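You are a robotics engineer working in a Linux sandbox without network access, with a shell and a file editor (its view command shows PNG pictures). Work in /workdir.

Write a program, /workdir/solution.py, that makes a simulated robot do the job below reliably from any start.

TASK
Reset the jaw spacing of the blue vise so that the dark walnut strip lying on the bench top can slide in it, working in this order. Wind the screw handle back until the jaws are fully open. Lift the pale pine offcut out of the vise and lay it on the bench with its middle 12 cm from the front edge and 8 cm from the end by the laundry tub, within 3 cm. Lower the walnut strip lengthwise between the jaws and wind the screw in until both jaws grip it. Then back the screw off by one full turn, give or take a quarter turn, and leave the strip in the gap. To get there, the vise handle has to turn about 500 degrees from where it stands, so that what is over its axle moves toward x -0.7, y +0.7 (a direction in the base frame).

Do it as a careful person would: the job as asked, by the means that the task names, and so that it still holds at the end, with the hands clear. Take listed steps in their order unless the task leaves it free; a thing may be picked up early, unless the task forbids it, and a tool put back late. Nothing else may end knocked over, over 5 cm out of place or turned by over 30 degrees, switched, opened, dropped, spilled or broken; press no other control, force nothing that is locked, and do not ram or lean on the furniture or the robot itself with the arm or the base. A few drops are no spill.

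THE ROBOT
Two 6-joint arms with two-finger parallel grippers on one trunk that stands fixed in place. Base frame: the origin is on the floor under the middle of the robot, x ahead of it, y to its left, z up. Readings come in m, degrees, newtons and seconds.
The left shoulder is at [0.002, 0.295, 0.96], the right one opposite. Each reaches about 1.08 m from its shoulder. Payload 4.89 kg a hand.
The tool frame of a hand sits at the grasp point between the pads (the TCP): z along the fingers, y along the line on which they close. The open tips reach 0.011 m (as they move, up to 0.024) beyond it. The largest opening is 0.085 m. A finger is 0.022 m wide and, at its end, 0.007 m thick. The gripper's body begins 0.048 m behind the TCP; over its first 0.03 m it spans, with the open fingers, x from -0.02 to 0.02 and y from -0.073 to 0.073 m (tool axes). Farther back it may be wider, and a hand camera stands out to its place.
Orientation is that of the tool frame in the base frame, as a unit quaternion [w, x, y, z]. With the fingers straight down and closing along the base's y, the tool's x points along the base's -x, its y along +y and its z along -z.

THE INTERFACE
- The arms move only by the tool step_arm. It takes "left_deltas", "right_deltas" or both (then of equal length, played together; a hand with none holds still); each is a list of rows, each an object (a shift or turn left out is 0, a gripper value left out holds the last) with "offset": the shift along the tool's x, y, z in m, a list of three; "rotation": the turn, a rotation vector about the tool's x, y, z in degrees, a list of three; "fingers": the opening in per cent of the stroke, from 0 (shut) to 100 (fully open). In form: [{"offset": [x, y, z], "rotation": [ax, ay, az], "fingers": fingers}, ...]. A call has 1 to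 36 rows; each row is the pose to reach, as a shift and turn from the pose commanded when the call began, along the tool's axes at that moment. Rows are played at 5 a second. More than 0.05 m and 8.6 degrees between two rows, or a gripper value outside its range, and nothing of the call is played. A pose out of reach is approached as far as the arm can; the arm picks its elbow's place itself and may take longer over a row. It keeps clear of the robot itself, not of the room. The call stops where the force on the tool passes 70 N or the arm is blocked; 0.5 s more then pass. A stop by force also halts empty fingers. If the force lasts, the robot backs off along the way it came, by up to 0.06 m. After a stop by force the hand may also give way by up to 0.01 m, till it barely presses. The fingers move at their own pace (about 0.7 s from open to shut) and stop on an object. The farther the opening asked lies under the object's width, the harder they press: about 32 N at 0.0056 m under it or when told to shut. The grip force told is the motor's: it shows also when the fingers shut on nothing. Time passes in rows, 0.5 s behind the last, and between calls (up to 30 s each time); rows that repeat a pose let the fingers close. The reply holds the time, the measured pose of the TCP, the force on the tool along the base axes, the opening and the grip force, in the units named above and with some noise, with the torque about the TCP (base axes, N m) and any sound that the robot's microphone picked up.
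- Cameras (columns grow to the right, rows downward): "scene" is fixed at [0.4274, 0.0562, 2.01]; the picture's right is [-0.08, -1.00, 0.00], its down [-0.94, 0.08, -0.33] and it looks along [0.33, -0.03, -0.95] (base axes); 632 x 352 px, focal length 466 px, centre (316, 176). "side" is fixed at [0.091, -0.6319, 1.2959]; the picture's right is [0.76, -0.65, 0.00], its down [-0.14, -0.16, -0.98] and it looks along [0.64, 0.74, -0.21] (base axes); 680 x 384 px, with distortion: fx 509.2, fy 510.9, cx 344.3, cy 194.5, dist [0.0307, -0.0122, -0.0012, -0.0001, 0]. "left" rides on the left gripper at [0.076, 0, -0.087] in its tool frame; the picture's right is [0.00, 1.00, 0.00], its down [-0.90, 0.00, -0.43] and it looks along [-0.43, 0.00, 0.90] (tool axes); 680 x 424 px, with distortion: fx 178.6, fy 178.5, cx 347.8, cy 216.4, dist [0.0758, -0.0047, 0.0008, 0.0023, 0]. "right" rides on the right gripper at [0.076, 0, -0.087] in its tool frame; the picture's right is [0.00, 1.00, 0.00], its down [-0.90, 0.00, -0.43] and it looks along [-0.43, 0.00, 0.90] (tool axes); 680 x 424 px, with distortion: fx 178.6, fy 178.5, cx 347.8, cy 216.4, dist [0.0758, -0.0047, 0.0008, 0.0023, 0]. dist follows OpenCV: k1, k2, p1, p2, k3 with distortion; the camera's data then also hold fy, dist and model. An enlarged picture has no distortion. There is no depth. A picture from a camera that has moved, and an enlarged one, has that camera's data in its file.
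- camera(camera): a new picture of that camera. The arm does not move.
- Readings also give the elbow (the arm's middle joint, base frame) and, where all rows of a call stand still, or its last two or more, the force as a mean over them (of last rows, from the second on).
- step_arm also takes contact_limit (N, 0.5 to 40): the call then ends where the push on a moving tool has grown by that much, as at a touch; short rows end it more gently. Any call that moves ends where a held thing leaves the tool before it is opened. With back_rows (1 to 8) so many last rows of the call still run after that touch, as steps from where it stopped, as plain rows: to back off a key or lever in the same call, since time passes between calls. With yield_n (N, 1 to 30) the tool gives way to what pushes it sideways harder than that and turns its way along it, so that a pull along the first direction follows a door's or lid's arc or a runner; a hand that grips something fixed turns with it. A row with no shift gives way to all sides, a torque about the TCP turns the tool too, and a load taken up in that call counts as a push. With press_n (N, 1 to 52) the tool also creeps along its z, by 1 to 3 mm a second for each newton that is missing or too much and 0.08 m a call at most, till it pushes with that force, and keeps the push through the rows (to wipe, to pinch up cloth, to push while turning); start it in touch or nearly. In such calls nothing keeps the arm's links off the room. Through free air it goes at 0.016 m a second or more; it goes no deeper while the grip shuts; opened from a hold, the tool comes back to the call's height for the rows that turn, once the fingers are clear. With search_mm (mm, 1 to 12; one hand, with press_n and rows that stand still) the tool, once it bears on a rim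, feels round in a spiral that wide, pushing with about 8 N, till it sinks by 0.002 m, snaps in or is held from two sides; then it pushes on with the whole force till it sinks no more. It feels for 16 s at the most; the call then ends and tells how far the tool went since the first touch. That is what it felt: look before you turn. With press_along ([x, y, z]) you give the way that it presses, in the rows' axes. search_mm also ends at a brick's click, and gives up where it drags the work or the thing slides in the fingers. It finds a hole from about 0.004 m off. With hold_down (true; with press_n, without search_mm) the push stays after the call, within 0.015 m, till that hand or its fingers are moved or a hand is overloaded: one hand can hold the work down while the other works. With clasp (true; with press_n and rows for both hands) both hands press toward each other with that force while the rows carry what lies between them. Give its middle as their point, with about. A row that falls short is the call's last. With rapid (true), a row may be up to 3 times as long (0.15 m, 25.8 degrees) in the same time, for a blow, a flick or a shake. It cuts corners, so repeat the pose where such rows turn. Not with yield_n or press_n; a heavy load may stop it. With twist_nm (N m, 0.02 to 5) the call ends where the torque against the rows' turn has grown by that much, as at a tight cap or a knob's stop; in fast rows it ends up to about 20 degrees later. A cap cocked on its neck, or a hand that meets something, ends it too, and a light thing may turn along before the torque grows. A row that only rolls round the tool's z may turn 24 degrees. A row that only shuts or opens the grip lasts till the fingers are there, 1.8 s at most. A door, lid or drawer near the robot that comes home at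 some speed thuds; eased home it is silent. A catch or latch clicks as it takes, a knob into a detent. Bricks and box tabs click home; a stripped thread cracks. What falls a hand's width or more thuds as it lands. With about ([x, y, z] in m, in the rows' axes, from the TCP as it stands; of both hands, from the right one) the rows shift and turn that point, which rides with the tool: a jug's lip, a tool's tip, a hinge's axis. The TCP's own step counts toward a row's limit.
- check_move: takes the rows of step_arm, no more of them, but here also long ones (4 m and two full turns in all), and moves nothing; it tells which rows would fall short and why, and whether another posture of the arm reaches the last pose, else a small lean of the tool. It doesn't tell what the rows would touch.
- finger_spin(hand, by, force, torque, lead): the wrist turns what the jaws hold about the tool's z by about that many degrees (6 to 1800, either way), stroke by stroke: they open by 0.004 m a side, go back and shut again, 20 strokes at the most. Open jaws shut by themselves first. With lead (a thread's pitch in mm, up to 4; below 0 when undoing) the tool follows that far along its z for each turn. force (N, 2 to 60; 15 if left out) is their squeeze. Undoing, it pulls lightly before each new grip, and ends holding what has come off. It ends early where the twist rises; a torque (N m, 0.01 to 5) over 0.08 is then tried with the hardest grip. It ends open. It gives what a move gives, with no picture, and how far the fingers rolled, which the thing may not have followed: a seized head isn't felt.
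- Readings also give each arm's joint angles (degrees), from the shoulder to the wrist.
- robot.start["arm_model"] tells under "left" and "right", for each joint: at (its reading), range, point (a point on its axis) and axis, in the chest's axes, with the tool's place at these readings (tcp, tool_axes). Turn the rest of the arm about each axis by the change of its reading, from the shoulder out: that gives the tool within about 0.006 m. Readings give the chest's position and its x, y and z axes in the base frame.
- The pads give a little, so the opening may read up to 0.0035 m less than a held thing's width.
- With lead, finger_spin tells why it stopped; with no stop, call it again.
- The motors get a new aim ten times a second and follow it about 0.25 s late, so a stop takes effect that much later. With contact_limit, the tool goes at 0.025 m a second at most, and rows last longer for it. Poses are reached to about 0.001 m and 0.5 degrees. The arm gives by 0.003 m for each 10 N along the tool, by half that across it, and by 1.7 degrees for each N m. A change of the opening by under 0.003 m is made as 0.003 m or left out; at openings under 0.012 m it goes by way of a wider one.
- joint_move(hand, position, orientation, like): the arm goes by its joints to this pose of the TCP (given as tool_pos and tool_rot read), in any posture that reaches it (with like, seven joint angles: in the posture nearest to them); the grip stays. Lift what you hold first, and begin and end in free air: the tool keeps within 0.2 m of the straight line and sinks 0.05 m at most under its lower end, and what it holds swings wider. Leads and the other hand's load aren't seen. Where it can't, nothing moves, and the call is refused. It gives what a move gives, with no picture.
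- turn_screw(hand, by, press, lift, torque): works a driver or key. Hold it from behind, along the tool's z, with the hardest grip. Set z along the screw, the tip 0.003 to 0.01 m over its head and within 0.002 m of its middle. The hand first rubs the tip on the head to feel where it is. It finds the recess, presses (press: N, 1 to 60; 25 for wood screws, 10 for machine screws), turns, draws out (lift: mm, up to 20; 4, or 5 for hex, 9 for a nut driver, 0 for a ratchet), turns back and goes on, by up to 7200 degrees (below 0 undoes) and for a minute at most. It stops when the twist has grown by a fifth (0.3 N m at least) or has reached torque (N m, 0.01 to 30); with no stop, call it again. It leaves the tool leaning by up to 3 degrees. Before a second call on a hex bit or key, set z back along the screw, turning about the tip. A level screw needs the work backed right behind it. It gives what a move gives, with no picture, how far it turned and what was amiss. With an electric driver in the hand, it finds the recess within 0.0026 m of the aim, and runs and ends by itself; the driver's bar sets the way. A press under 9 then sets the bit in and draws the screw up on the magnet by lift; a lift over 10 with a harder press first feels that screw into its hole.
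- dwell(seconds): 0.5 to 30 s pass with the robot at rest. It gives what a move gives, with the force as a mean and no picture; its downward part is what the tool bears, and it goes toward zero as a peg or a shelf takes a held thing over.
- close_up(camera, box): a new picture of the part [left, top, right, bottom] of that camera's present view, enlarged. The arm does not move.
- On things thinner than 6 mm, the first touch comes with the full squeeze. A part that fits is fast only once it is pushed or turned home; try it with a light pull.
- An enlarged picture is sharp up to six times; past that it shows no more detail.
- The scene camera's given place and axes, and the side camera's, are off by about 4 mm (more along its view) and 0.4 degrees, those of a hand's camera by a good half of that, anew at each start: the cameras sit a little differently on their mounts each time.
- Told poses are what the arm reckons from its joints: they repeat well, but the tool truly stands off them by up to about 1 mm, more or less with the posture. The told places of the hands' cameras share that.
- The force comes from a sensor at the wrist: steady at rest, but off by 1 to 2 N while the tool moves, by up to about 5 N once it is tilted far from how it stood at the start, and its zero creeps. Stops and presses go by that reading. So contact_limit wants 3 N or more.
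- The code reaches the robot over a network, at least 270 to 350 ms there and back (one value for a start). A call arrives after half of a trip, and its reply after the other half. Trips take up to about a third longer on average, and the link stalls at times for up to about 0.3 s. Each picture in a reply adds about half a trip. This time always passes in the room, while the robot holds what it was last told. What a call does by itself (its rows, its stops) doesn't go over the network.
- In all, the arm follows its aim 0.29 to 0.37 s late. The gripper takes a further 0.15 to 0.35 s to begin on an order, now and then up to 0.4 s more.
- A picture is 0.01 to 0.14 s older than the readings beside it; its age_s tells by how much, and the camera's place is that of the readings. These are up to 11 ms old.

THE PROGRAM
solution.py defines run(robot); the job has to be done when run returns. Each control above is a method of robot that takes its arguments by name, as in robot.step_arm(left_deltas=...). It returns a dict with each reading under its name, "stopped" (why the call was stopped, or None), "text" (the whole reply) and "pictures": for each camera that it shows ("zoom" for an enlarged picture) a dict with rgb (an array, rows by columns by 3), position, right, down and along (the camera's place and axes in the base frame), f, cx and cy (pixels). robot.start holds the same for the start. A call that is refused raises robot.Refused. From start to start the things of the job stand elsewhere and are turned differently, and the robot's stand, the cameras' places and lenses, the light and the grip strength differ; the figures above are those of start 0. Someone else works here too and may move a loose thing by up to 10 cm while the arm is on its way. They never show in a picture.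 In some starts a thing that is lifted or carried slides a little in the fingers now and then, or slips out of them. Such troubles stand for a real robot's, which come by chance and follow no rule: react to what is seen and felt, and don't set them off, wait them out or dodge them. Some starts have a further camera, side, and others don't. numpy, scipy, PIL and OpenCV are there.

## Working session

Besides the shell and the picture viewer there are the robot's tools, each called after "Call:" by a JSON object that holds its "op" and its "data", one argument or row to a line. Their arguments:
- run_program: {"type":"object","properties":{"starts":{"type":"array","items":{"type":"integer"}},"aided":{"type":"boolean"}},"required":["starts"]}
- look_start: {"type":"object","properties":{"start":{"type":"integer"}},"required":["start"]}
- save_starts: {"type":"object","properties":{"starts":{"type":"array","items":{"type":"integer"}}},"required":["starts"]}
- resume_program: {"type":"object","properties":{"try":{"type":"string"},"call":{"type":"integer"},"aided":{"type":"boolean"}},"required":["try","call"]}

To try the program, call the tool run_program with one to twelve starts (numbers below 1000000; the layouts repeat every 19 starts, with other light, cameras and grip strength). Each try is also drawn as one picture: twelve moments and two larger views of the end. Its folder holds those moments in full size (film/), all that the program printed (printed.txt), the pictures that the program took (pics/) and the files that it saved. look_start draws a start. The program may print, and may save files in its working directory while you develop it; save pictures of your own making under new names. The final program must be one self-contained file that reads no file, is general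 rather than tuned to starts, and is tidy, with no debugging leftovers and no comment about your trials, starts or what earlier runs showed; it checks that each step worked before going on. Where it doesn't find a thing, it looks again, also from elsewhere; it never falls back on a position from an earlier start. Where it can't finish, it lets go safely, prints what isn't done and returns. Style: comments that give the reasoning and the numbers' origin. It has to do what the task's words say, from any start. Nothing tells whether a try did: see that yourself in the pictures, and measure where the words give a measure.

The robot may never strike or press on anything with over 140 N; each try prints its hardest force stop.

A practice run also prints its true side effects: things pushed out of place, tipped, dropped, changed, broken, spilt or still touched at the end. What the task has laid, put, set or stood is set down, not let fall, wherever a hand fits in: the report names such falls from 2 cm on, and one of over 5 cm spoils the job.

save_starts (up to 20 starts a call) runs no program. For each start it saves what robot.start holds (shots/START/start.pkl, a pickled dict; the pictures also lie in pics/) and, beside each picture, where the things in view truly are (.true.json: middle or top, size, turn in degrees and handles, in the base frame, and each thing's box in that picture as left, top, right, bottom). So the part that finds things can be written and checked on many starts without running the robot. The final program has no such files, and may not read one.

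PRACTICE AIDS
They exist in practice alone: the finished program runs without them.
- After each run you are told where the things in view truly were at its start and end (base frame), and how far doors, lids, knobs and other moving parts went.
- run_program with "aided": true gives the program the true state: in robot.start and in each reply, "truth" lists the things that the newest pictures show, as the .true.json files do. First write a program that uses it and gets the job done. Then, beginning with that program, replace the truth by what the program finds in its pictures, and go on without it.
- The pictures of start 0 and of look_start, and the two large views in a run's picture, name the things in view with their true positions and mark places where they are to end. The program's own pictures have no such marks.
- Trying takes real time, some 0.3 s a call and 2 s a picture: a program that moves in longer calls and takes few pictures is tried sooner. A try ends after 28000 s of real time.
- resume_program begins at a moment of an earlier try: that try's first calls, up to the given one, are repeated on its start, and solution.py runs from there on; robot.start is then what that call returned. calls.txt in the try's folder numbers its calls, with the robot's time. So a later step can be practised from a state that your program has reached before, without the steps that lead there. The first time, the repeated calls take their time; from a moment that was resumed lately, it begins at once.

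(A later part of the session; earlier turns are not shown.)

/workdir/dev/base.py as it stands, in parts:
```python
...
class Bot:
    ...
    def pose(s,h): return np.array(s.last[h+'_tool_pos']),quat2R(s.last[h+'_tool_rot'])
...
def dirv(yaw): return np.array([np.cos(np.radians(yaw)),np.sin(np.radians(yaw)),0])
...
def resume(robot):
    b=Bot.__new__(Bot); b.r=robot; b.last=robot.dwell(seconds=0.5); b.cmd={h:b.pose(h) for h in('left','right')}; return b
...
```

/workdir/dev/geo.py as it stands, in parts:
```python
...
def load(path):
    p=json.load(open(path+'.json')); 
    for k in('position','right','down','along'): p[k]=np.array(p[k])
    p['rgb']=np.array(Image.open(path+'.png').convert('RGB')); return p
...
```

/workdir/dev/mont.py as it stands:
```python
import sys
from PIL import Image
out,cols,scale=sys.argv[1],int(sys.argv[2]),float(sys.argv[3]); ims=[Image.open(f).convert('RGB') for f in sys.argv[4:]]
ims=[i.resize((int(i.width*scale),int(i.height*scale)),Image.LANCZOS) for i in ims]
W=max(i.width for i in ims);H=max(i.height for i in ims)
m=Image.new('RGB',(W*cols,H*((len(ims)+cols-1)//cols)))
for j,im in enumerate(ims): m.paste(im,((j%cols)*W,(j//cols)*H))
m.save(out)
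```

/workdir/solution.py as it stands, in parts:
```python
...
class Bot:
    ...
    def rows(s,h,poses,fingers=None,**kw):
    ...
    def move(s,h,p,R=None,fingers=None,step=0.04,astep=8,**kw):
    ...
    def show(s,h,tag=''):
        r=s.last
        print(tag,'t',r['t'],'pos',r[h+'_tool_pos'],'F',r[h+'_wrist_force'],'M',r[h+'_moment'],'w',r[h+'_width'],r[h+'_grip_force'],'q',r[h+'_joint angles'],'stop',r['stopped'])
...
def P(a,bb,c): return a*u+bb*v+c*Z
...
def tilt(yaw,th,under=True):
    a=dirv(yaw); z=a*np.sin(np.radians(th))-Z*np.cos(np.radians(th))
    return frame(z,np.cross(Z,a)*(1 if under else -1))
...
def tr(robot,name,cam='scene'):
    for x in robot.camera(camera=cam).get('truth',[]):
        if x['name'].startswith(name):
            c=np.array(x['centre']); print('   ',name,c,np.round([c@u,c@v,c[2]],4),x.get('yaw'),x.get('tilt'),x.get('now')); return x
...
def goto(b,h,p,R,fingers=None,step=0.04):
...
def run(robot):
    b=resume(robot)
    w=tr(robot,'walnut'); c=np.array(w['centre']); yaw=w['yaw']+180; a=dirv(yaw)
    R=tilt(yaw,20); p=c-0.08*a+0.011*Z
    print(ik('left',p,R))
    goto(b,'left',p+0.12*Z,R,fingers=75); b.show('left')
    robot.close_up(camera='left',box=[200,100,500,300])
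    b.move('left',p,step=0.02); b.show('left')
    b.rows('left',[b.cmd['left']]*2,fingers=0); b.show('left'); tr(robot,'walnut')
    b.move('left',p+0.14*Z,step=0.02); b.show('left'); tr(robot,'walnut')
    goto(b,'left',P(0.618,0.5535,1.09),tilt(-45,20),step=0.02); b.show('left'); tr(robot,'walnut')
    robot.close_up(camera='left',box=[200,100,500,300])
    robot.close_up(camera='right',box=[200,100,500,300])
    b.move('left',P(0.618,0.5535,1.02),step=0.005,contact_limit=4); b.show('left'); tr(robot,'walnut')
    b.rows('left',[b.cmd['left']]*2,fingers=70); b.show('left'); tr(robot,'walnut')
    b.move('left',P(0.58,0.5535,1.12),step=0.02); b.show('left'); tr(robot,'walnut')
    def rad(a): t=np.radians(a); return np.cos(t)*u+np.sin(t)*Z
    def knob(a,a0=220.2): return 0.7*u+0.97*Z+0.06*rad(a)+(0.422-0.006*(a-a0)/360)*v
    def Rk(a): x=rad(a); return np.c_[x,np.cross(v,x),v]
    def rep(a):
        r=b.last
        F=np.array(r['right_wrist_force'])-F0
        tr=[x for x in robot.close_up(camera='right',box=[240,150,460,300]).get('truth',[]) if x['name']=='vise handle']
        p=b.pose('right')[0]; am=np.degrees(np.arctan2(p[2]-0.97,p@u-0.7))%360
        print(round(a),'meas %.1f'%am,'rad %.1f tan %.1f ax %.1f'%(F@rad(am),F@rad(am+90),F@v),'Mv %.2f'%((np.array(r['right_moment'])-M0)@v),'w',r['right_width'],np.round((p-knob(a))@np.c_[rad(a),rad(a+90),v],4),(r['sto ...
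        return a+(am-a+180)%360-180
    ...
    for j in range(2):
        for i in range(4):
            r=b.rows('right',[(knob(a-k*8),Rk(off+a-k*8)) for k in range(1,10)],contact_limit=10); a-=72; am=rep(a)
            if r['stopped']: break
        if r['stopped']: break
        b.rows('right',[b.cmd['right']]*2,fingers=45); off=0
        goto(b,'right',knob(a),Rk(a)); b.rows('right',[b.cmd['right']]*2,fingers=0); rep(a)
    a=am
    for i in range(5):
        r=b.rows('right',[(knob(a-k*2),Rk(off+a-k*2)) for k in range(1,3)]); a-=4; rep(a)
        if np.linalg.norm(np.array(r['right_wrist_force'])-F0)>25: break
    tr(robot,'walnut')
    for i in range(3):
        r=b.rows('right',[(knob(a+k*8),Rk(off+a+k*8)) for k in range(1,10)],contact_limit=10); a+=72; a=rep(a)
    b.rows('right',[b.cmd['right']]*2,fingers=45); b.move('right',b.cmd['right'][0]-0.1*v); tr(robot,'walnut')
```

Call:
{"op": "resume_program", "data": {
  "try": "007_start0",
  "call": 86,
  "aided": true
}}

```text
start 0: the program ran to its end; ended at 233 s after 53 calls; force stops 0; side effects: none; picture: runs/008_start0/film.png
truly, at the start (base frame, m): vise handle middle [0.813, -0.161, 0.96], turned to 499.8 degrees (shut 0.0, open 2820.0); pine offcut middle [0.887, -0.103, 1.03], turned 135.0 degrees; walnut offcut middle [1.059, 0.195, 0.919], turned -121.0 degrees
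truly, at the end (base frame, m): vise handle middle [0.826, -0.185, 0.967], turned to 10.9 degrees (shut 0.0, open 2820.0); pine offcut middle [0.826, 0.077, 0.93], turned -135.0 degrees; walnut offcut middle [0.87, -0.093, 1.054], turned 135.0 degrees; vise jaws top [0.884, -0.106, 1.0], turned -45.0 degrees; vise jaw middle [0.888, -0.102, 0.988], slid to 0.0002 (shut 0.0, open 0.047); second caliper slider middle [1.092, -0.093, 0.904], slid to -0.0 (shut 0.0, open 0.13); vernier caliper middle [1.125, -0.148, 0.904], turned -45.0 degrees
truly, parts that move: vise handle turns from 0 (shut) to 2820 (open) degrees: 499.8 at the start, 0.1 to 499.8 on the way, 10.9 at the end; vise jaw slides from 0 (shut) to 47 (open) mm: 0 at the start, 0 to 3.7 on the way, 0.2 at the end; second caliper slider slides from 0 (shut) to 130 (open) mm: -0 at the start, -0 to -0 on the way, -0 at the end; third adjustable wrench jaw slides from 0 (shut) to 27 (open) mm: 0 at the start, 0 to 0 on the way, 0 at the end; air filter fan turns from 0 (shut) to 360 (open) degrees: -0 at the start, -0 to -0 on the way, -0 at the end; air filter speed dial turns from 0 (shut) to 120 (open) degrees: -0 at the start, -0 to -0 on the way, -0 at the end
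] stop None
    walnut [ 0.89  -0.085  1.097] [0.6894 0.5692 1.097 ] 151.0 118 None
STOP stopped in row 1 (left hand): the held thing left the tool; the commanded pose is now the measured one
 t 170.8 pos [0.8161, -0.0527, 1.0923] F [-0.5, -2.0, 0.4] M [0.21, 0.0, 0.12] w 0.0 26.1 q [20.8, 47.2, 0.0, 37.6, 103.9, 80.7, -24.1] stop stopped in row 1 (left hand): the held thing left the tool; the commanded pose is now the measured one
    walnut [ 0.879 -0.107  1.071] [0.6972 0.5459 1.071 ] 131.0 135 None
 t 173.4 pos [0.8176, -0.052, 1.0915] F [-1.1, -2.5, 2.1] M [0.14, -0.05, 0.06] w 0.0616 0.0 q [20.7, 47.3, 0.0, 37.4, 103.9, 80.7, -24.1] stop None
    walnut [ 0.867 -0.108  1.073] [0.6894 0.5367 1.073 ] 119.0 122 None
 t 175.5 pos [0.8031, -0.0176, 1.119] F [0.4, -1.6, -0.6] M [0.19, 0.02, 0.08] w 0.0596 0.0 q [18.7, 41.6, 0.0, 43.3, 103.8, 80.0, -25.9] stop None
    walnut [ 0.87  -0.093  1.054] [0.6809 0.5494 1.054 ] 135.0 136 None
 t 184.2 pos [0.8298, -0.2446, 0.9694] F [-0.1, -0.6, 1.9] M [-0.04, 0.09, 0.11] w 0.0384 0.1 q [-12.6, 57.2, 0.0, 87.6, 234.7, 32.4, -155.1] stop None
720 meas 359.7 rad 0.8 tan -0.1 ax -0.3 Mv 0.07 w 0.018 [-0.0001 -0.0003  0.0001]  719.9 190.2 -110.1
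648 meas 290.6 rad -0.2 tan 5.1 ax 0.6 Mv 0.06 w 0.018 [-0.0004  0.0027 -0.0002]  650.5 194.8 -37.8
576 meas 218.9 rad -3.0 tan 3.2 ax -0.6 Mv 0.12 w 0.018 [-0.0006  0.0031 -0.0001]  578.8 199.3 33.6
504 meas 155.9 rad -2.2 tan -0.4 ax 1.3 Mv 0.18 w 0.018 [-0.0015  0.0124 -0.0003] stopped in row 9 (right hand): the force on the to 516.3 203.6 92.6
512 meas 154.3 rad -1.8 tan 2.0 ax -0.6 Mv -0.10 w 0.018 [-0.      0.0025 -0.0001]  513.9 205.6 97.3
508 meas 150.5 rad -2.2 tan 3.1 ax 0.1 Mv -0.14 w 0.018 [-0.      0.0026  0.0001]  510.1 207.5 101.6
504 meas 146.2 rad -1.8 tan 5.2 ax 1.1 Mv 0.03 w 0.018 [0.0002 0.0024 0.0001]  506.1 209.4 105.4
500 meas 142.0 rad -1.1 tan 5.1 ax -0.6 Mv -0.04 w 0.018 [-0.0001  0.0022  0.0001]  501.7 211.3 109.7
496 meas 138.2 rad 0.7 tan 4.8 ax -0.8 Mv 0.04 w 0.018 [0.0001 0.0023 0.0001]  497.9 213.3 113.6
    walnut [ 0.871 -0.092  1.056] [0.6809 0.5508 1.056 ] 135.0 135 None
568 meas 208.1 rad -5.0 tan -1.9 ax 0.0 Mv -0.05 w 0.018 [ 0.0005  0.0002 -0.    ]  568.0 218.3 41.7
640 meas 278.2 rad -0.7 tan -5.4 ax 0.4 Mv -0.02 w 0.018 [ 0.0009 -0.002  -0.0001]  637.7 222.9 -30.3
710 meas 348.0 rad 6.1 tan -8.4 ax 0.3 Mv -0.23 w 0.018 [ 0.0014 -0.0024  0.0002]  707.8 227.6 -101.5
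    walnut [ 0.87  -0.093  1.054] [0.6809 0.5494 1.054 ] 135.0 135 None
```

```bash
cd /workdir; head -16 runs/008_start0/printed.txt | cut -c1-260; ls runs/008_start0/pics | grep zoom.png | tail -20 | head -8;  python3 dev/mont.py dev/a.png 2 0.8 $(ls runs/008_start0/pics/*zoom.png | tail -16 | head -4)
```

```text
    walnut [1.023 0.231 0.919] [0.56   0.8867 0.919 ] -148.0 0 None
(array([  9.58809615,  61.15447619,   0.        ,  33.80697422,
       110.18985704, 103.12186618,  39.82638585]), np.float64(0.03523887229878497))
 t 155.7 pos [0.9552, 0.1879, 1.0498] F [0.6, 0.8, -0.8] M [-0.09, 0.03, 0.01] w 0.064 0.0 q [9.7, 66.1, 0.0, 6.3, 87.8, 103.3, 39.7] stop None
 t 158.4 pos [0.9551, 0.1886, 0.9298] F [0.6, 0.6, 0.1] M [-0.11, 0.07, 0.02] w 0.064 0.0 q [9.6, 61.1, 0.0, 34.1, 110.5, 103.3, 39.7] stop None
 t 160.5 pos [0.955, 0.1886, 0.93] F [1.1, 1.0, -0.6] M [-0.18, 0.19, 0.03] w 0.038 31.4 q [9.6, 61.1, 0.0, 34.0, 110.5, 103.3, 39.7] stop None
    walnut [1.024 0.231 0.919] [0.5607 0.8874 0.919 ] -148.0 0 None
 t 163.7 pos [0.9527, 0.1886, 1.0605] F [1.5, 0.5, -2.0] M [-0.11, 0.27, 0.03] w 0.038 31.6 q [9.6, 67.8, 0.0, 1.1, 84.4, 103.1, 39.7] stop None
    walnut [1.022 0.23  1.05 ] [0.56   0.8853 1.05  ] -148.0 0 None
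 t 168.0 pos [0.8313, -0.0286, 1.0967] F [8.1, 34.5, 23.4] M [1.25, -1.13, 1.33] w 0.052 31.6 q [20.5, 46.9, 0.0, 38.0, 105.8, 85.9, -21.7] stop None
    walnut [ 0.89  -0.085  1.097] [0.6894 0.5692 1.097 ] 151.0 118 None
STOP stopped in row 1 (left hand): the held thing left the tool; the commanded pose is now the measured one
 t 170.8 pos [0.8161, -0.0527, 1.0923] F [-0.5, -2.0, 0.4] M [0.21, 0.0, 0.12] w 0.0 26.1 q [20.8, 47.2, 0.0, 37.6, 103.9, 80.7, -24.1] stop stopped in row 1 (left hand): the held thing left the tool; the commanded pose is now the measured one
    walnut [ 0.879 -0.107  1.071] [0.6972 0.5459 1.071 ] 131.0 135 None
 t 173.4 pos [0.8176, -0.052, 1.0915] F [-1.1, -2.5, 2.1] M [0.14, -0.05, 0.06] w 0.0616 0.0 q [20.7, 47.3, 0.0, 37.4, 103.9, 80.7, -24.1] stop None
    walnut [ 0.867 -0.108  1.073] [0.6894 0.5367 1.073 ] 119.0 122 None
111_zoom.png
116_zoom.png
125_zoom.png
126_zoom.png
140_zoom.png
142_zoom.png
145_zoom.png
147_zoom.png
```

View /workdir/dev/a.png

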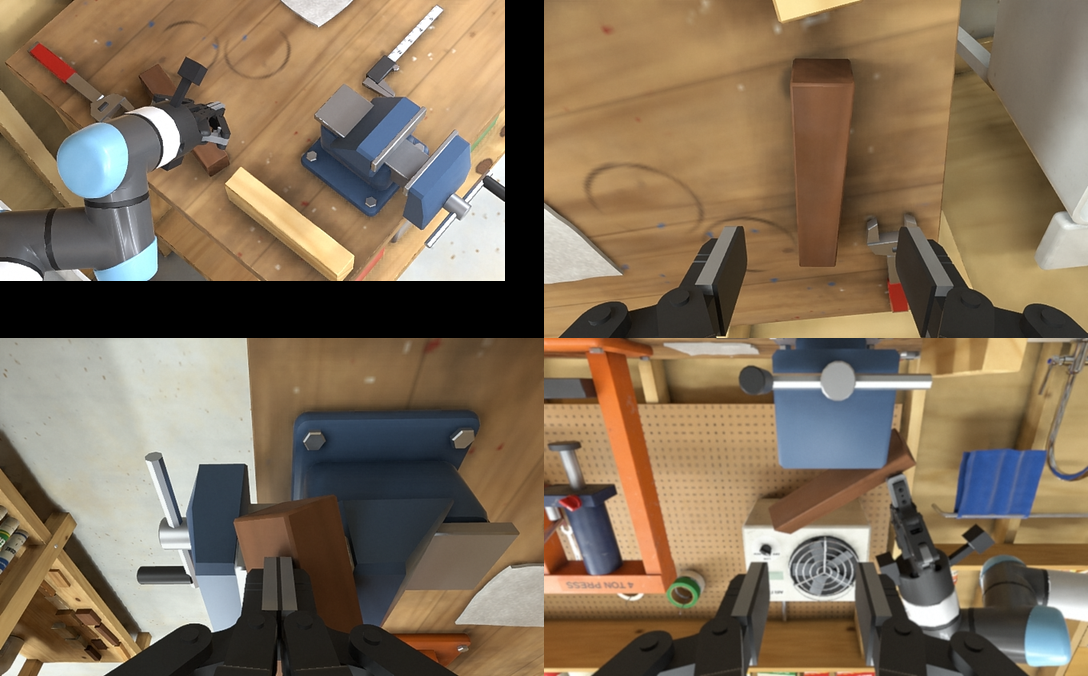

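```bash
cd /workdir/dev; cat > skew.py <<'EOF'
from base import *
import json
def ikv(p,z,s=-1):
    B=np.array([0.06,-s*0.42,0.96]); W=p-0.242*z-B; r=np.hypot(W[:,0],W[:,1])
    ph=np.arctan2(W[:,1],W[:,0])-s*np.arcsin(0.134/r)
    e=np.c_[np.cos(ph),np.sin(ph),0*ph]; n=np.c_[-e[:,1],e[:,0],0*ph]
    d=np.cross(z,n); d/=np.linalg.norm(d,axis=1)[:,None]; Pp=W-0.1*d
    return 0.817-np.hypot((Pp*e).sum(1),Pp[:,2])
for i in (0,4,5,9,13,15):
    t=[x for x in json.load(open(f'../shots/{i}/pics/000_scene.true.json'))['things'] if x['name'].startswith('waln')][0]
    c=np.array(t['centre'])
    for rmax in (0,10,20,30):
      best=None
      for yaw in (t['yaw'],t['yaw']+180):
        a=dirv(yaw)
        G=np.array(np.meshgrid([0.012,0.02,0.04],np.arange(-60,61,5),np.arange(-70,71,2.5),np.arange(-rmax,rmax+1,5))).reshape(4,-1).T
        g,th,de,ro=G.T
        z0=np.outer(np.sin(np.radians(th)),a)-np.outer(np.cos(np.radians(th)),Z); n=np.cross(Z,a)
        S=Rot.from_rotvec(np.outer(np.radians(de),Z))*Rot.from_rotvec(np.outer(np.radians(ro),a))
        z=S.apply(z0); y=S.apply(n)
        p=c-np.outer(0.1-g,a)+0.008*Z-0.005*z
        m=ikv(p,z); gam=np.degrees(np.arccos(np.clip(y@n,-1,1)))
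        ok=np.where(m>0.005)[0]
        if len(ok):
            k=ok[np.argmin(gam[ok]-m[ok])]
            if best is None or gam[k]<best[0]: best=(round(gam[k],1),yaw,G[k],round(m[k],3))
      print(i,rmax,best)
EOF
python3 skew.py
```

```text
0 0 (np.float64(22.5), 59.0, array([ 1.20e-02,  6.00e+01, -2.25e+01,  0.00e+00]), np.float64(0.008))
0 10 (np.float64(18.0), 59.0, array([ 1.2e-02,  5.0e+01, -1.5e+01, -1.0e+01]), np.float64(0.007))
0 20 (np.float64(18.0), 59.0, array([ 1.2e-02,  5.0e+01, -1.5e+01, -1.0e+01]), np.float64(0.007))
0 30 (np.float64(18.0), 59.0, array([ 1.2e-02,  5.0e+01, -1.5e+01, -1.0e+01]), np.float64(0.007))
4 0 (np.float64(50.0), 67.0, array([ 4.e-02,  6.e+01, -5.e+01,  0.e+00]), np.float64(0.006))
4 10 (np.float64(45.9), 67.0, array([ 4.0e-02,  5.5e+01, -4.5e+01, -1.0e+01]), np.float64(0.007))
4 20 (np.float64(41.8), 67.0, array([ 4.00e-02,  5.00e+01, -3.75e+01, -2.00e+01]), np.float64(0.008))
4 30 (np.float64(38.3), 67.0, array([ 1.2e-02,  3.5e+01, -2.5e+01, -3.0e+01]), np.float64(0.007))
5 0 (np.float64(0.0), 51.0, array([1.2e-02, 6.0e+01, 0.0e+00, 0.0e+00]), np.float64(0.012))
5 10 (np.float64(0.0), 51.0, array([1.2e-02, 6.0e+01, 0.0e+00, 0.0e+00]), np.float64(0.012))
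5 20 (np.float64(0.0), 51.0, array([1.2e-02, 6.0e+01, 0.0e+00, 0.0e+00]), np.float64(0.012))
5 30 (np.float64(0.0), 51.0, array([1.2e-02, 6.0e+01, 0.0e+00, 0.0e+00]), np.float64(0.012))
9 0 (np.float64(0.0), -67.0, array([1.2e-02, 6.0e+01, 0.0e+00, 0.0e+00]), np.float64(0.033))
9 10 (np.float64(0.0), -67.0, array([1.2e-02, 6.0e+01, 0.0e+00, 0.0e+00]), np.float64(0.033))
9 20 (np.float64(0.0), -67.0, array([1.2e-02, 6.0e+01, 0.0e+00, 0.0e+00]), np.float64(0.033))
9 30 (np.float64(0.0), -67.0, array([1.2e-02, 6.0e+01, 0.0e+00, 0.0e+00]), np.float64(0.033))
13 0 (np.float64(0.0), -65.0, array([1.2e-02, 6.0e+01, 0.0e+00, 0.0e+00]), np.float64(0.055))
13 10 (np.float64(0.0), -65.0, array([1.2e-02, 6.0e+01, 0.0e+00, 0.0e+00]), np.float64(0.055))
13 20 (np.float64(0.0), -65.0, array([1.2e-02, 6.0e+01, 0.0e+00, 0.0e+00]), np.float64(0.055))
13 30 (np.float64(0.0), -65.0, array([1.2e-02, 6.0e+01, 0.0e+00, 0.0e+00]), np.float64(0.055))
15 0 (np.float64(17.5), 271.0, array([1.20e-02, 6.00e+01, 1.75e+01, 0.00e+00]), np.float64(0.009))
15 10 (np.float64(15.8), 271.0, array([1.2e-02, 6.0e+01, 1.5e+01, 5.0e+00]), np.float64(0.01))
15 20 (np.float64(15.8), 271.0, array([1.2e-02, 6.0e+01, 1.5e+01, 5.0e+00]), np.float64(0.01))
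15 30 (np.float64(15.8), 271.0, array([1.2e-02, 6.0e+01, 1.5e+01, 5.0e+00]), np.float64(0.01))
```

```bash
cd /workdir; python3 - <<'EOF'
s=open('solution.py').read()
s=s.replace("""    b.move('left',p+0.14*Z,step=0.02); b.show('left'); tr(robot,'walnut')
    goto(b,'left',P(0.618,0.5535,1.09),tilt(-45,20),step=0.02)""","""    b.move('left',p+0.08*Z,step=0.02); b.move('left',p+0.17*Z-[0.04,0,0],step=0.02); b.show('left'); tr(robot,'walnut')
    goto(b,'left',P(0.618,0.5535,1.10),tilt(-45,20),step=0.02)""").replace('0.5535','0.5505')
s=s.replace("for i in range(5):\n        r=b.rows('right',[(knob(a-k*2)","for i in range(10):\n        r=b.rows('right',[(knob(a-k*2)")
open('solution.py','w').write(s)
EOF
```

```text
(no output)
```

Call:
{"op": "resume_program", "data": {
  "try": "007_start0",
  "call": 86,
  "aided": true
}}

```text
start 0: the program ran to its end; ended at 294 s after 84 calls; force stops 0; side effects: none; picture: runs/009_start0/film.png
truly, at the start (base frame, m): vise handle middle [0.813, -0.161, 0.96], turned to 499.8 degrees (shut 0.0, open 2820.0); pine offcut middle [0.887, -0.103, 1.03], turned 135.0 degrees; walnut offcut middle [1.059, 0.195, 0.919], turned -121.0 degrees
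truly, at the end (base frame, m): vise handle middle [0.828, -0.178, 0.96], turned to 401.9 degrees (shut 0.0, open 2820.0); pine offcut middle [0.826, 0.077, 0.93], turned -135.0 degrees; walnut offcut middle [0.884, -0.105, 1.019], turned 135.0 degrees; vise jaws top [0.884, -0.106, 1.0], turned -45.0 degrees; vise jaw middle [0.893, -0.097, 0.988], slid to 0.0067 (shut 0.0, open 0.047); second caliper slider middle [1.092, -0.093, 0.904], slid to -0.0 (shut 0.0, open 0.13); vernier caliper middle [1.125, -0.148, 0.904], turned -45.0 degrees
truly, parts that move: vise handle turns from 0 (shut) to 2820 (open) degrees: 499.8 at the start, 0.1 to 615.5 on the way, 401.9 at the end; third adjustable wrench jaw slides from 0 (shut) to 27 (open) mm: 0 at the start, 0 to 0 on the way, 0 at the end; vise jaw slides from 0 (shut) to 47 (open) mm: 0 at the start, 0 to 10.3 on the way, 6.7 at the end; second caliper slider slides from 0 (shut) to 130 (open) mm: -0 at the start, -0 to -0 on the way, -0 at the end; air filter fan turns from 0 (shut) to 360 (open) degrees: -0 at the start, -0 to -0 on the way, -0 at the end
8 [-0.0001 -0.0005 -0.0002]  719.8 194.3 -110.3
648 meas 290.7 rad 0.4 tan 5.9 ax 2.1 Mv 0.09 w 0.018 [-0.0003  0.0028 -0.0001]  650.6 198.9 -38.0
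576 meas 218.6 rad -2.8 tan 2.9 ax 0.8 Mv 0.16 w 0.018 [-0.0005  0.0027 -0.0002]  578.4 203.7 34.0
504 meas 145.3 rad -1.5 tan 7.6 ax -0.9 Mv 0.20 w 0.018 [-0.0006  0.0014 -0.0001]  505.4 208.2 105.9
432 meas 74.1 rad -3.1 tan 6.9 ax 0.8 Mv 0.22 w 0.018 [ 0.0004  0.0022 -0.0001]  434.1 212.7 175.6
432 meas 71.9 rad 1.1 tan 0.5 ax 1.4 Mv 0.04 w 0.0164 [ 0.0006 -0.0001  0.0001]  432.1 230.3 -161.9
360 meas 0.9 rad 1.3 tan 2.7 ax 0.3 Mv -0.06 w 0.0168 [ 0.0006  0.001  -0.0001]  361.0 234.9 -89.8
288 meas 289.2 rad 1.0 tan 5.0 ax 2.3 Mv 0.02 w 0.0168 [ 0.001   0.0013 -0.0002]  289.0 239.4 -17.8
216 meas 216.3 rad 1.2 tan 1.2 ax 0.1 Mv 0.16 w 0.0168 [0.0004 0.0003 0.    ]  216.1 244.9 53.5
144 meas 143.9 rad 0.4 tan 0.8 ax 1.1 Mv -0.07 w 0.0164 [ 0.     -0.0001 -0.0001]  144.2 249.4 125.7
144 meas 143.8 rad -0.7 tan -0.7 ax 1.4 Mv -0.19 w 0.0164 [ 0.0001 -0.0002 -0.0001]  144.1 256.0 125.9
140 meas 140.3 rad 0.6 tan 1.8 ax 1.0 Mv -0.16 w 0.0164 [ 0.0001  0.0004 -0.0002]  140.4 257.8 129.7
136 meas 136.5 rad 1.8 tan 2.5 ax -0.5 Mv -0.06 w 0.0164 [ 0.0002  0.0007 -0.0001]  136.5 259.8 133.7
132 meas 132.4 rad 1.0 tan 2.4 ax 1.2 Mv -0.09 w 0.0164 [0.0003 0.0006 0.0001]  132.5 261.6 137.6
128 meas 128.5 rad 1.1 tan 3.5 ax 1.6 Mv 0.02 w 0.0164 [ 0.      0.0007 -0.0002]  128.4 263.5 141.8
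124 meas 124.2 rad -1.0 tan 3.3 ax -0.4 Mv -0.02 w 0.0164 [ 0.0002  0.0004 -0.0003]  124.1 265.5 146.0
120 meas 120.2 rad 0.9 tan 1.4 ax 0.0 Mv -0.13 w 0.0164 [ 0.0001  0.0003 -0.0003]  120.2 267.4 149.9
116 meas 116.3 rad 0.4 tan 2.6 ax -1.1 Mv -0.05 w 0.0164 [ 0.0002  0.0005 -0.0002]  116.4 269.3 153.8
112 meas 112.3 rad -0.8 tan 2.7 ax -1.2 Mv -0.08 w 0.0168 [ 0.0002  0.0005 -0.0001]  112.5 271.3 157.7
108 meas 108.5 rad -1.4 tan 3.3 ax -0.8 Mv -0.11 w 0.0168 [0.0003 0.0007 0.    ]  108.7 273.2 161.6
104 meas 104.2 rad -1.8 tan 4.1 ax -0.3 Mv -0.11 w 0.0168 [0.0003 0.0004 0.0002]  104.5 275.1 165.9
    walnut [ 0.886 -0.102  1.019] [0.6986 0.5544 1.019 ] 135.0 0 None
176 meas 175.0 rad -0.1 tan -3.2 ax 1.3 Mv 0.07 w 0.0168 [ 0.0002 -0.0009  0.0002]  175.1 280.3 94.4
247 meas 246.4 rad 1.4 tan -2.1 ax -0.9 Mv 0.16 w 0.0168 [ 0.0006 -0.0007  0.0001]  246.2 284.7 23.0
318 meas 317.6 rad 5.8 tan -6.2 ax -0.4 Mv -0.10 w 0.0168 [ 0.0007 -0.0008 -0.0001]  317.7 289.2 -49.0
    walnut [ 0.884 -0.105  1.019] [0.6993 0.5508 1.019 ] 135.0 0 None
```

```bash
cd /workdir; cut -c1-200 runs/009_start0/printed.txt | sed 's/ q \[.*\]//' | head -18
```

```text
    walnut [1.023 0.231 0.919] [0.56   0.8867 0.919 ] -148.0 0 None
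(array([  9.58809615,  61.15447619,   0.        ,  33.80697422,
       110.18985704, 103.12186618,  39.82638585]), np.float64(0.03523887229878497))
 t 155.7 pos [0.9552, 0.1879, 1.0498] F [0.6, 0.8, -0.8] M [-0.09, 0.03, 0.01] w 0.064 0.0 stop None
 t 158.4 pos [0.9551, 0.1886, 0.9298] F [0.6, 0.6, 0.1] M [-0.11, 0.07, 0.02] w 0.064 0.0 stop None
 t 160.5 pos [0.955, 0.1886, 0.93] F [1.1, 1.0, -0.6] M [-0.18, 0.19, 0.03] w 0.038 31.4 stop None
    walnut [1.024 0.231 0.919] [0.5607 0.8874 0.919 ] -148.0 0 None
 t 164.9 pos [0.9145, 0.1883, 1.0997] F [0.9, 0.8, -2.1] M [-0.16, 0.17, -0.01] w 0.038 31.7 stop None
    walnut [0.983 0.23  1.088] [0.5325 0.8577 1.088 ] -148.0 0 None
 t 169.1 pos [0.8255, -0.0481, 1.0993] F [0.5, -0.7, -2.4] M [0.13, 0.1, 0.05] w 0.038 32.1 stop None
    walnut [ 0.882 -0.107  1.085] [0.6993 0.548  1.085 ] 135.0 3 None
STOP stopped in row 16 (left hand): the force on the tool changed by as much as was asked; the commanded pose now lies on the row's line, as far along as the tool got
 t 174.6 pos [0.826, -0.0481, 1.0338] F [-0.3, -1.1, -1.3] M [0.22, 0.01, 0.09] w 0.038 32.0 stop stopped in row 16 (left hand): the force on the tool cha
    walnut [ 0.883 -0.106  1.02 ] [0.6993 0.5494 1.02  ] 135.0 2 None
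 t 177.1 pos [0.826, -0.0481, 1.0343] F [-0.1, -1.5, -0.2] M [0.21, -0.03, 0.1] w 0.0592 0.0 stop None
    walnut [ 0.882 -0.106  1.019] [0.6986 0.5487 1.019 ] 135.0 0 None
 t 179.7 pos [0.7996, -0.021, 1.1209] F [0.6, -0.9, -1.1] M [0.06, 0.03, 0.04] w 0.0592 0.1 stop None
    walnut [ 0.882 -0.106  1.019] [0.6986 0.5487 1.019 ] 135.0 0 None
```

```bash
cd /workdir; tail -1 runs/009_start0/calls.txt; cat dev/base.py > solution.py; cat >> solution.py <<'EOF'
def run(robot):
    b=resume(robot)
    def rad(a): t=np.radians(a); return np.cos(t)*u+np.sin(t)*Z
    def knob(a,a0=220.2): return 0.7*u+0.97*Z+0.06*rad(a)+(0.422-0.006*(a-a0)/360)*v
    def Rk(a): x=rad(a); return np.c_[x,np.cross(v,x),v]
    def rep(a):
        r=b.last
        F=np.array(r['right_wrist_force'])-F0
        tr=[x for x in robot.close_up(camera='right',box=[240,150,460,300]).get('truth',[]) if x['name']=='vise handle']
        p=b.pose('right')[0]; am=np.degrees(np.arctan2(p[2]-0.97,p@u-0.7))%360
        print(round(a),'meas %.1f'%am,'rad %.1f tan %.1f ax %.1f'%(F@rad(am),F@rad(am+90),F@v),'Mv %.2f'%((np.array(r['right_moment'])-M0)@v),'w',r['right_width'],np.round((p-knob(a))@np.c_[rad(a),rad(a+90),v],4),(r['stopped'] or '')[:50],tr and tr[0]['now'],r['t'],r['right_joint angles'][-1])
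        return a+(am-a+180)%360-180
    a=720-402
    goto(b,'right',knob(a)-0.06*v,Rk(a),fingers=45); b.move('right',knob(a),step=0.02); b.show('right')
    r=b.rows('right',[b.cmd['right']]*3); F0=np.array(r['right_wrist_force']);M0=np.array(r['right_moment'])
    b.rows('right',[b.cmd['right']]*2,fingers=0); rep(a); off=0
    for j in range(2):
        for i in range(2+2*j):
            r=b.rows('right',[(knob(a-k*8),Rk(off+a-k*8)) for k in range(1,13)],contact_limit=12); a-=96; am=rep(a)
            if r['stopped']: break
        if r['stopped']: break
        b.rows('right',[b.cmd['right']]*2,fingers=45); off=180
        goto(b,'right',knob(a),Rk(a+off)); b.rows('right',[b.cmd['right']]*2,fingers=0); rep(a)
    a=am
    for i in range(10):
        r=b.rows('right',[(knob(a-k*1.5),Rk(off+a-k*1.5)) for k in (1,2,2,2)]); a-=3; rep(a)
        if np.linalg.norm(np.array(r['right_wrist_force'])-F0)>28: break
    tr(robot,'walnut')
    for i in range(6):
        r=b.rows('right',[(knob(a+k*4),Rk(off+a+k*4)) for k in range(1,4)]); a+=12; rep(a)
    b.rows('right',[b.cmd['right']]*2,fingers=45); b.move('right',b.cmd['right'][0]-0.1*v); tr(robot,'walnut')
EOF
```

```text
170 293.8 s camera
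```

Call:
{"op": "resume_program", "data": {
  "try": "009_start0",
  "call": 170,
  "aided": true
}}

```text
start 0: the program ran to its end; ended at 375 s after 53 calls; force stops 0; side effects: none; picture: runs/010_start0/film.png
truly, at the start (base frame, m): vise handle middle [0.813, -0.161, 0.96], turned to 499.8 degrees (shut 0.0, open 2820.0); pine offcut middle [0.887, -0.103, 1.03], turned 135.0 degrees; walnut offcut middle [1.059, 0.195, 0.919], turned -121.0 degrees
truly, at the end (base frame, m): vise handle middle [0.812, -0.159, 0.977], turned to 568.8 degrees (shut 0.0, open 2820.0); pine offcut middle [0.826, 0.077, 0.93], turned -135.0 degrees; walnut offcut middle [0.886, -0.103, 1.019], turned 135.0 degrees; vise jaws top [0.884, -0.106, 1.0], turned -45.0 degrees; vise jaw middle [0.895, -0.095, 0.988], slid to 0.0095 (shut 0.0, open 0.047); second caliper slider middle [1.092, -0.093, 0.904], slid to -0.0 (shut 0.0, open 0.13); vernier caliper middle [1.125, -0.148, 0.904], turned -45.0 degrees
truly, parts that move: vise handle turns from 0 (shut) to 2820 (open) degrees: 499.8 at the start, 0.1 to 610.5 on the way, 568.8 at the end; third adjustable wrench jaw slides from 0 (shut) to 27 (open) mm: 0 at the start, 0 to 0 on the way, 0 at the end; vise jaw slides from 0 (shut) to 47 (open) mm: 0 at the start, 0 to 10.2 on the way, 9.5 at the end; second caliper slider slides from 0 (shut) to 130 (open) mm: -0 at the start, -0 to -0 on the way, -0 at the end; air filter fan turns from 0 (shut) to 360 (open) degrees: -0 at the start, -0 to -0 on the way, -0 at the end
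 t 294.5 pos [0.8229, -0.2298, 0.929] F [-3.4, -6.1, -1.0] M [-0.08, 0.07, 0.18] w 0.0448 1.6 q [-11.3, 61.2, 0.0, 87.4, 238.3, 33.5, -48.2] stop None
318 meas 316.5 rad -1.0 tan 1.0 ax 0.9 Mv -0.01 w 0.036 [-0.     -0.0016 -0.0003]  406.4 302.3 -47.9
222 meas 223.4 rad -4.2 tan 2.7 ax 1.1 Mv 0.01 w 0.0352 [-0.0003  0.0014 -0.0012]  495.9 307.8 47.7
126 meas 127.3 rad -0.6 tan 4.5 ax -2.6 Mv 0.08 w 0.0352 [-0.0001  0.0014 -0.001 ]  591.5 313.5 143.7
126 meas 126.8 rad 1.7 tan -0.1 ax 1.8 Mv 0.02 w 0.0352 [ 0.0001  0.0009 -0.0009]  593.7 330.5 -36.0
30 meas 109.9 rad 1.3 tan 3.1 ax 2.3 Mv 0.02 w 0.036 [-0.0495  0.0591 -0.0018] stopped in row 3 (right hand): the held thing left 607.4 332.6 -18.5
107 meas 107.2 rad 2.8 tan 0.9 ax 3.5 Mv 0.04 w 0.036 [-0.0001  0.0003 -0.0004]  607.6 334.9 -17.0
104 meas 104.3 rad 1.0 tan 1.5 ax 4.2 Mv 0.01 w 0.036 [-0.0002  0.0003 -0.0006]  607.8 337.3 -13.8
101 meas 100.8 rad 1.3 tan -0.1 ax 4.5 Mv 0.01 w 0.036 [ 0.0003 -0.0002 -0.0001]  608.0 339.6 -11.4
98 meas 98.3 rad 2.0 tan 0.2 ax 5.2 Mv 0.04 w 0.0356 [-0.0001  0.0004 -0.0003]  608.0 341.9 -8.3
95 meas 94.8 rad 1.7 tan 0.5 ax 5.2 Mv 0.02 w 0.0356 [-0.0006 -0.0001 -0.    ]  608.0 344.2 -5.1
92 meas 92.1 rad 2.0 tan 0.9 ax 5.4 Mv 0.04 w 0.0356 [-0.0002  0.0001 -0.0002]  608.0 346.5 -2.0
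89 meas 88.9 rad 1.2 tan 0.5 ax 5.6 Mv 0.03 w 0.0356 [ 0.     -0.0001  0.0006]  608.0 348.8 1.1
86 meas 86.5 rad 0.7 tan 2.5 ax 4.8 Mv 0.03 w 0.0356 [0.0001 0.0005 0.    ]  608.0 351.1 3.6
83 meas 84.2 rad 1.4 tan 5.0 ax 2.7 Mv 0.06 w 0.0352 [-0.0004  0.0013 -0.0009]  608.6 353.5 6.7
80 meas 82.1 rad 2.3 tan 7.2 ax 1.1 Mv 0.08 w 0.0352 [-0.0002  0.0022 -0.0008]  610.5 355.9 10.3
    walnut [ 0.886 -0.103  1.019] [0.6993 0.5537 1.019 ] 135.0 0 None
92 meas 92.3 rad 1.9 tan -0.0 ax 5.3 Mv 0.03 w 0.0356 [-0.0005  0.0004 -0.0002]  610.5 358.5 -1.9
104 meas 104.5 rad 0.8 tan -1.6 ax 2.8 Mv 0.04 w 0.036 [ 0.0002  0.0006 -0.0004]  609.5 360.6 -13.9
116 meas 115.6 rad 2.0 tan -5.2 ax 3.1 Mv 0.03 w 0.0352 [-0.0006 -0.0004 -0.0007]  605.5 362.7 -26.0
128 meas 127.1 rad 0.2 tan -5.0 ax 3.6 Mv 0.02 w 0.0352 [-0.0001 -0.0009 -0.001 ]  593.5 364.8 -38.0
140 meas 139.3 rad 0.2 tan -5.3 ax 2.8 Mv 0.02 w 0.0352 [ 0.0001 -0.0007 -0.001 ]  581.8 366.9 -49.9
152 meas 151.2 rad -1.0 tan -5.3 ax 2.8 Mv 0.01 w 0.0352 [ 0.0001 -0.0007 -0.0006]  569.7 369.0 -61.6
    walnut [ 0.886 -0.103  1.019] [0.6993 0.5537 1.019 ] 135.0 0 None
```

```bash
cd /workdir; sed -n '166,180p' runs/010_start0/calls.txt; ls runs/010_start0/pics/*zoom.png | tail -24 | head -4;  python3 dev/mont.py dev/a.png 2 0.8 $(ls runs/010_start0/pics/*zoom.png | tail -22 | head -4)
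```

```text
166 284.2 s step_arm
167 284.5 s close_up
168 287.6 s step_arm
169 289.2 s step_arm
170 289.6 s camera
171 291.1 s dwell
172 293.0 s step_arm
173 294.5 s step_arm
174 296.1 s step_arm
175 302.3 s step_arm
176 302.6 s close_up
177 307.8 s step_arm
178 308.1 s close_up
179 313.5 s step_arm
180 313.9 s close_up
runs/010_start0/pics/214_zoom.png
runs/010_start0/pics/217_zoom.png
runs/010_start0/pics/219_zoom.png
runs/010_start0/pics/225_zoom.png
```

View /workdir/dev/a.png

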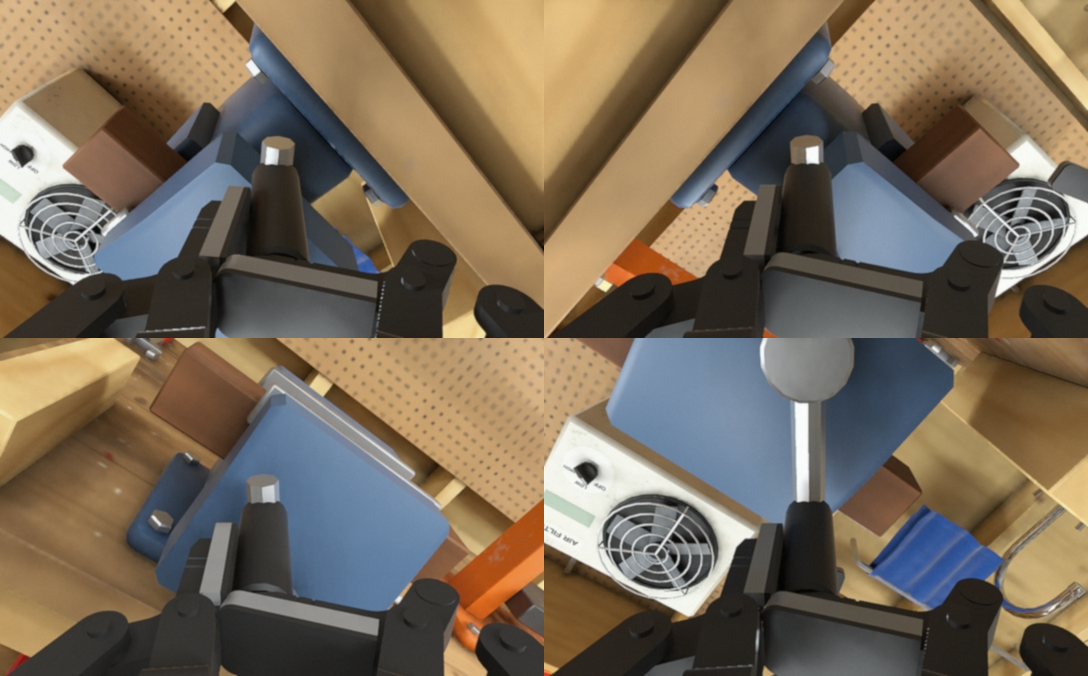

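```bash
cd /workdir; sed -i "s/    a=720-402/    a=720-tr(robot,'vise handle','right')['now']/" solution.py
```

```text
(no output)
```

Call:
{"op": "resume_program", "data": {
  "try": "009_start0",
  "call": 170,
  "aided": true
}}

```text
start 0: the program ran to its end; ended at 352 s after 42 calls; force stops 0; side effects: none; picture: runs/011_start0/film.png
truly, at the start (base frame, m): vise handle middle [0.813, -0.161, 0.96], turned to 499.8 degrees (shut 0.0, open 2820.0); pine offcut middle [0.887, -0.103, 1.03], turned 135.0 degrees; walnut offcut middle [1.059, 0.195, 0.919], turned -121.0 degrees
truly, at the end (base frame, m): vise handle middle [0.812, -0.159, 0.976], turned to 564.4 degrees (shut 0.0, open 2820.0); pine offcut middle [0.826, 0.077, 0.93], turned -135.0 degrees; walnut offcut middle [0.886, -0.103, 1.019], turned 135.0 degrees; vise jaws top [0.884, -0.106, 1.0], turned -45.0 degrees; vise jaw middle [0.895, -0.095, 0.988], slid to 0.0094 (shut 0.0, open 0.047); second caliper slider middle [1.092, -0.093, 0.904], slid to -0.0 (shut 0.0, open 0.13); vernier caliper middle [1.125, -0.148, 0.904], turned -45.0 degrees
truly, parts that move: vise handle turns from 0 (shut) to 2820 (open) degrees: 499.8 at the start, 431 to 625.1 on the way, 564.4 at the end; vise jaw slides from 0 (shut) to 47 (open) mm: 7.2 at the start, 7.2 to 10.4 on the way, 9.4 at the end; second caliper slider slides from 0 (shut) to 130 (open) mm: -0 at the start, -0 to -0 on the way, -0 at the end
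    vise handle [ 0.824 -0.173  0.956] [0.705  0.4603 0.956 ] None None 431.0
 t 294.7 pos [0.8063, -0.211, 0.9129] F [-0.3, -1.1, 2.0] M [-0.04, 0.09, 0.14] w 0.0388 0.2 q [-9.7, 62.0, 0.0, 89.9, 241.5, 35.2, -19.3] stop None
289 meas 288.8 rad 0.6 tan 1.1 ax -0.4 Mv -0.02 w 0.0164 [ 0.0003 -0.0002 -0.0001]  431.4 298.2 -19.3
193 meas 193.9 rad -1.1 tan 4.0 ax -0.1 Mv 0.04 w 0.0168 [ 0.0004  0.0009 -0.0002]  526.1 303.9 76.3
97 meas 98.8 rad -0.8 tan 6.0 ax -1.7 Mv -0.42 w 0.0168 [ 0.0005  0.0019 -0.    ]  621.0 309.6 171.9
97 meas 98.6 rad 0.4 tan 4.6 ax -1.1 Mv -0.14 w 0.0168 [-0.      0.0017  0.0002]  621.1 321.9 -7.5
1 meas 95.1 rad -0.1 tan -1.2 ax 0.9 Mv 0.02 w 0.0172 [-0.0643  0.0596 -0.0014] stopped in row 2 (right hand): the force on the to 624.5 324.0 -1.6
92 meas 95.2 rad 0.8 tan 6.2 ax 0.1 Mv -0.13 w 0.0168 [-0.0004  0.0032  0.0001]  624.5 326.3 -3.1
89 meas 95.3 rad 1.6 tan 13.9 ax -0.7 Mv -0.40 w 0.0172 [-0.0013  0.0063  0.0003]  624.5 328.6 0.3
86 meas 95.3 rad 2.4 tan 22.9 ax -3.9 Mv -0.23 w 0.0176 [-0.002   0.0093  0.0002]  624.6 330.9 3.0
83 meas 94.8 rad 2.7 tan 28.8 ax -4.0 Mv -0.30 w 0.0176 [-0.0028  0.0118  0.0001]  625.0 333.2 6.1
    walnut [ 0.886 -0.103  1.019] [0.6993 0.5537 1.019 ] 135.0 0 None
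95 meas 94.7 rad 1.2 tan -1.9 ax 2.3 Mv 0.21 w 0.0164 [-0.0007 -0.0005  0.0004]  625.1 335.9 -4.6
107 meas 106.7 rad -0.8 tan -3.8 ax 2.5 Mv 0.02 w 0.0168 [-0.0007 -0.0004  0.0004]  613.3 337.9 -17.0
119 meas 118.8 rad -1.3 tan -5.3 ax 2.6 Mv -0.05 w 0.0164 [-0.0007 -0.0004  0.0003]  601.0 340.0 -29.1
131 meas 131.1 rad -1.8 tan -5.5 ax 1.9 Mv -0.06 w 0.0164 [-0.0006 -0.      0.0006]  588.8 342.1 -41.2
143 meas 143.1 rad -2.8 tan -3.8 ax 2.4 Mv -0.14 w 0.0164 [-0.0005  0.      0.0003]  576.7 344.3 -53.3
155 meas 155.2 rad -2.7 tan -4.2 ax 1.3 Mv 0.00 w 0.0164 [-0.0006  0.0001  0.0003]  564.8 346.4 -65.0
    walnut [ 0.886 -0.103  1.019] [0.6993 0.5537 1.019 ] 135.0 0 None
```

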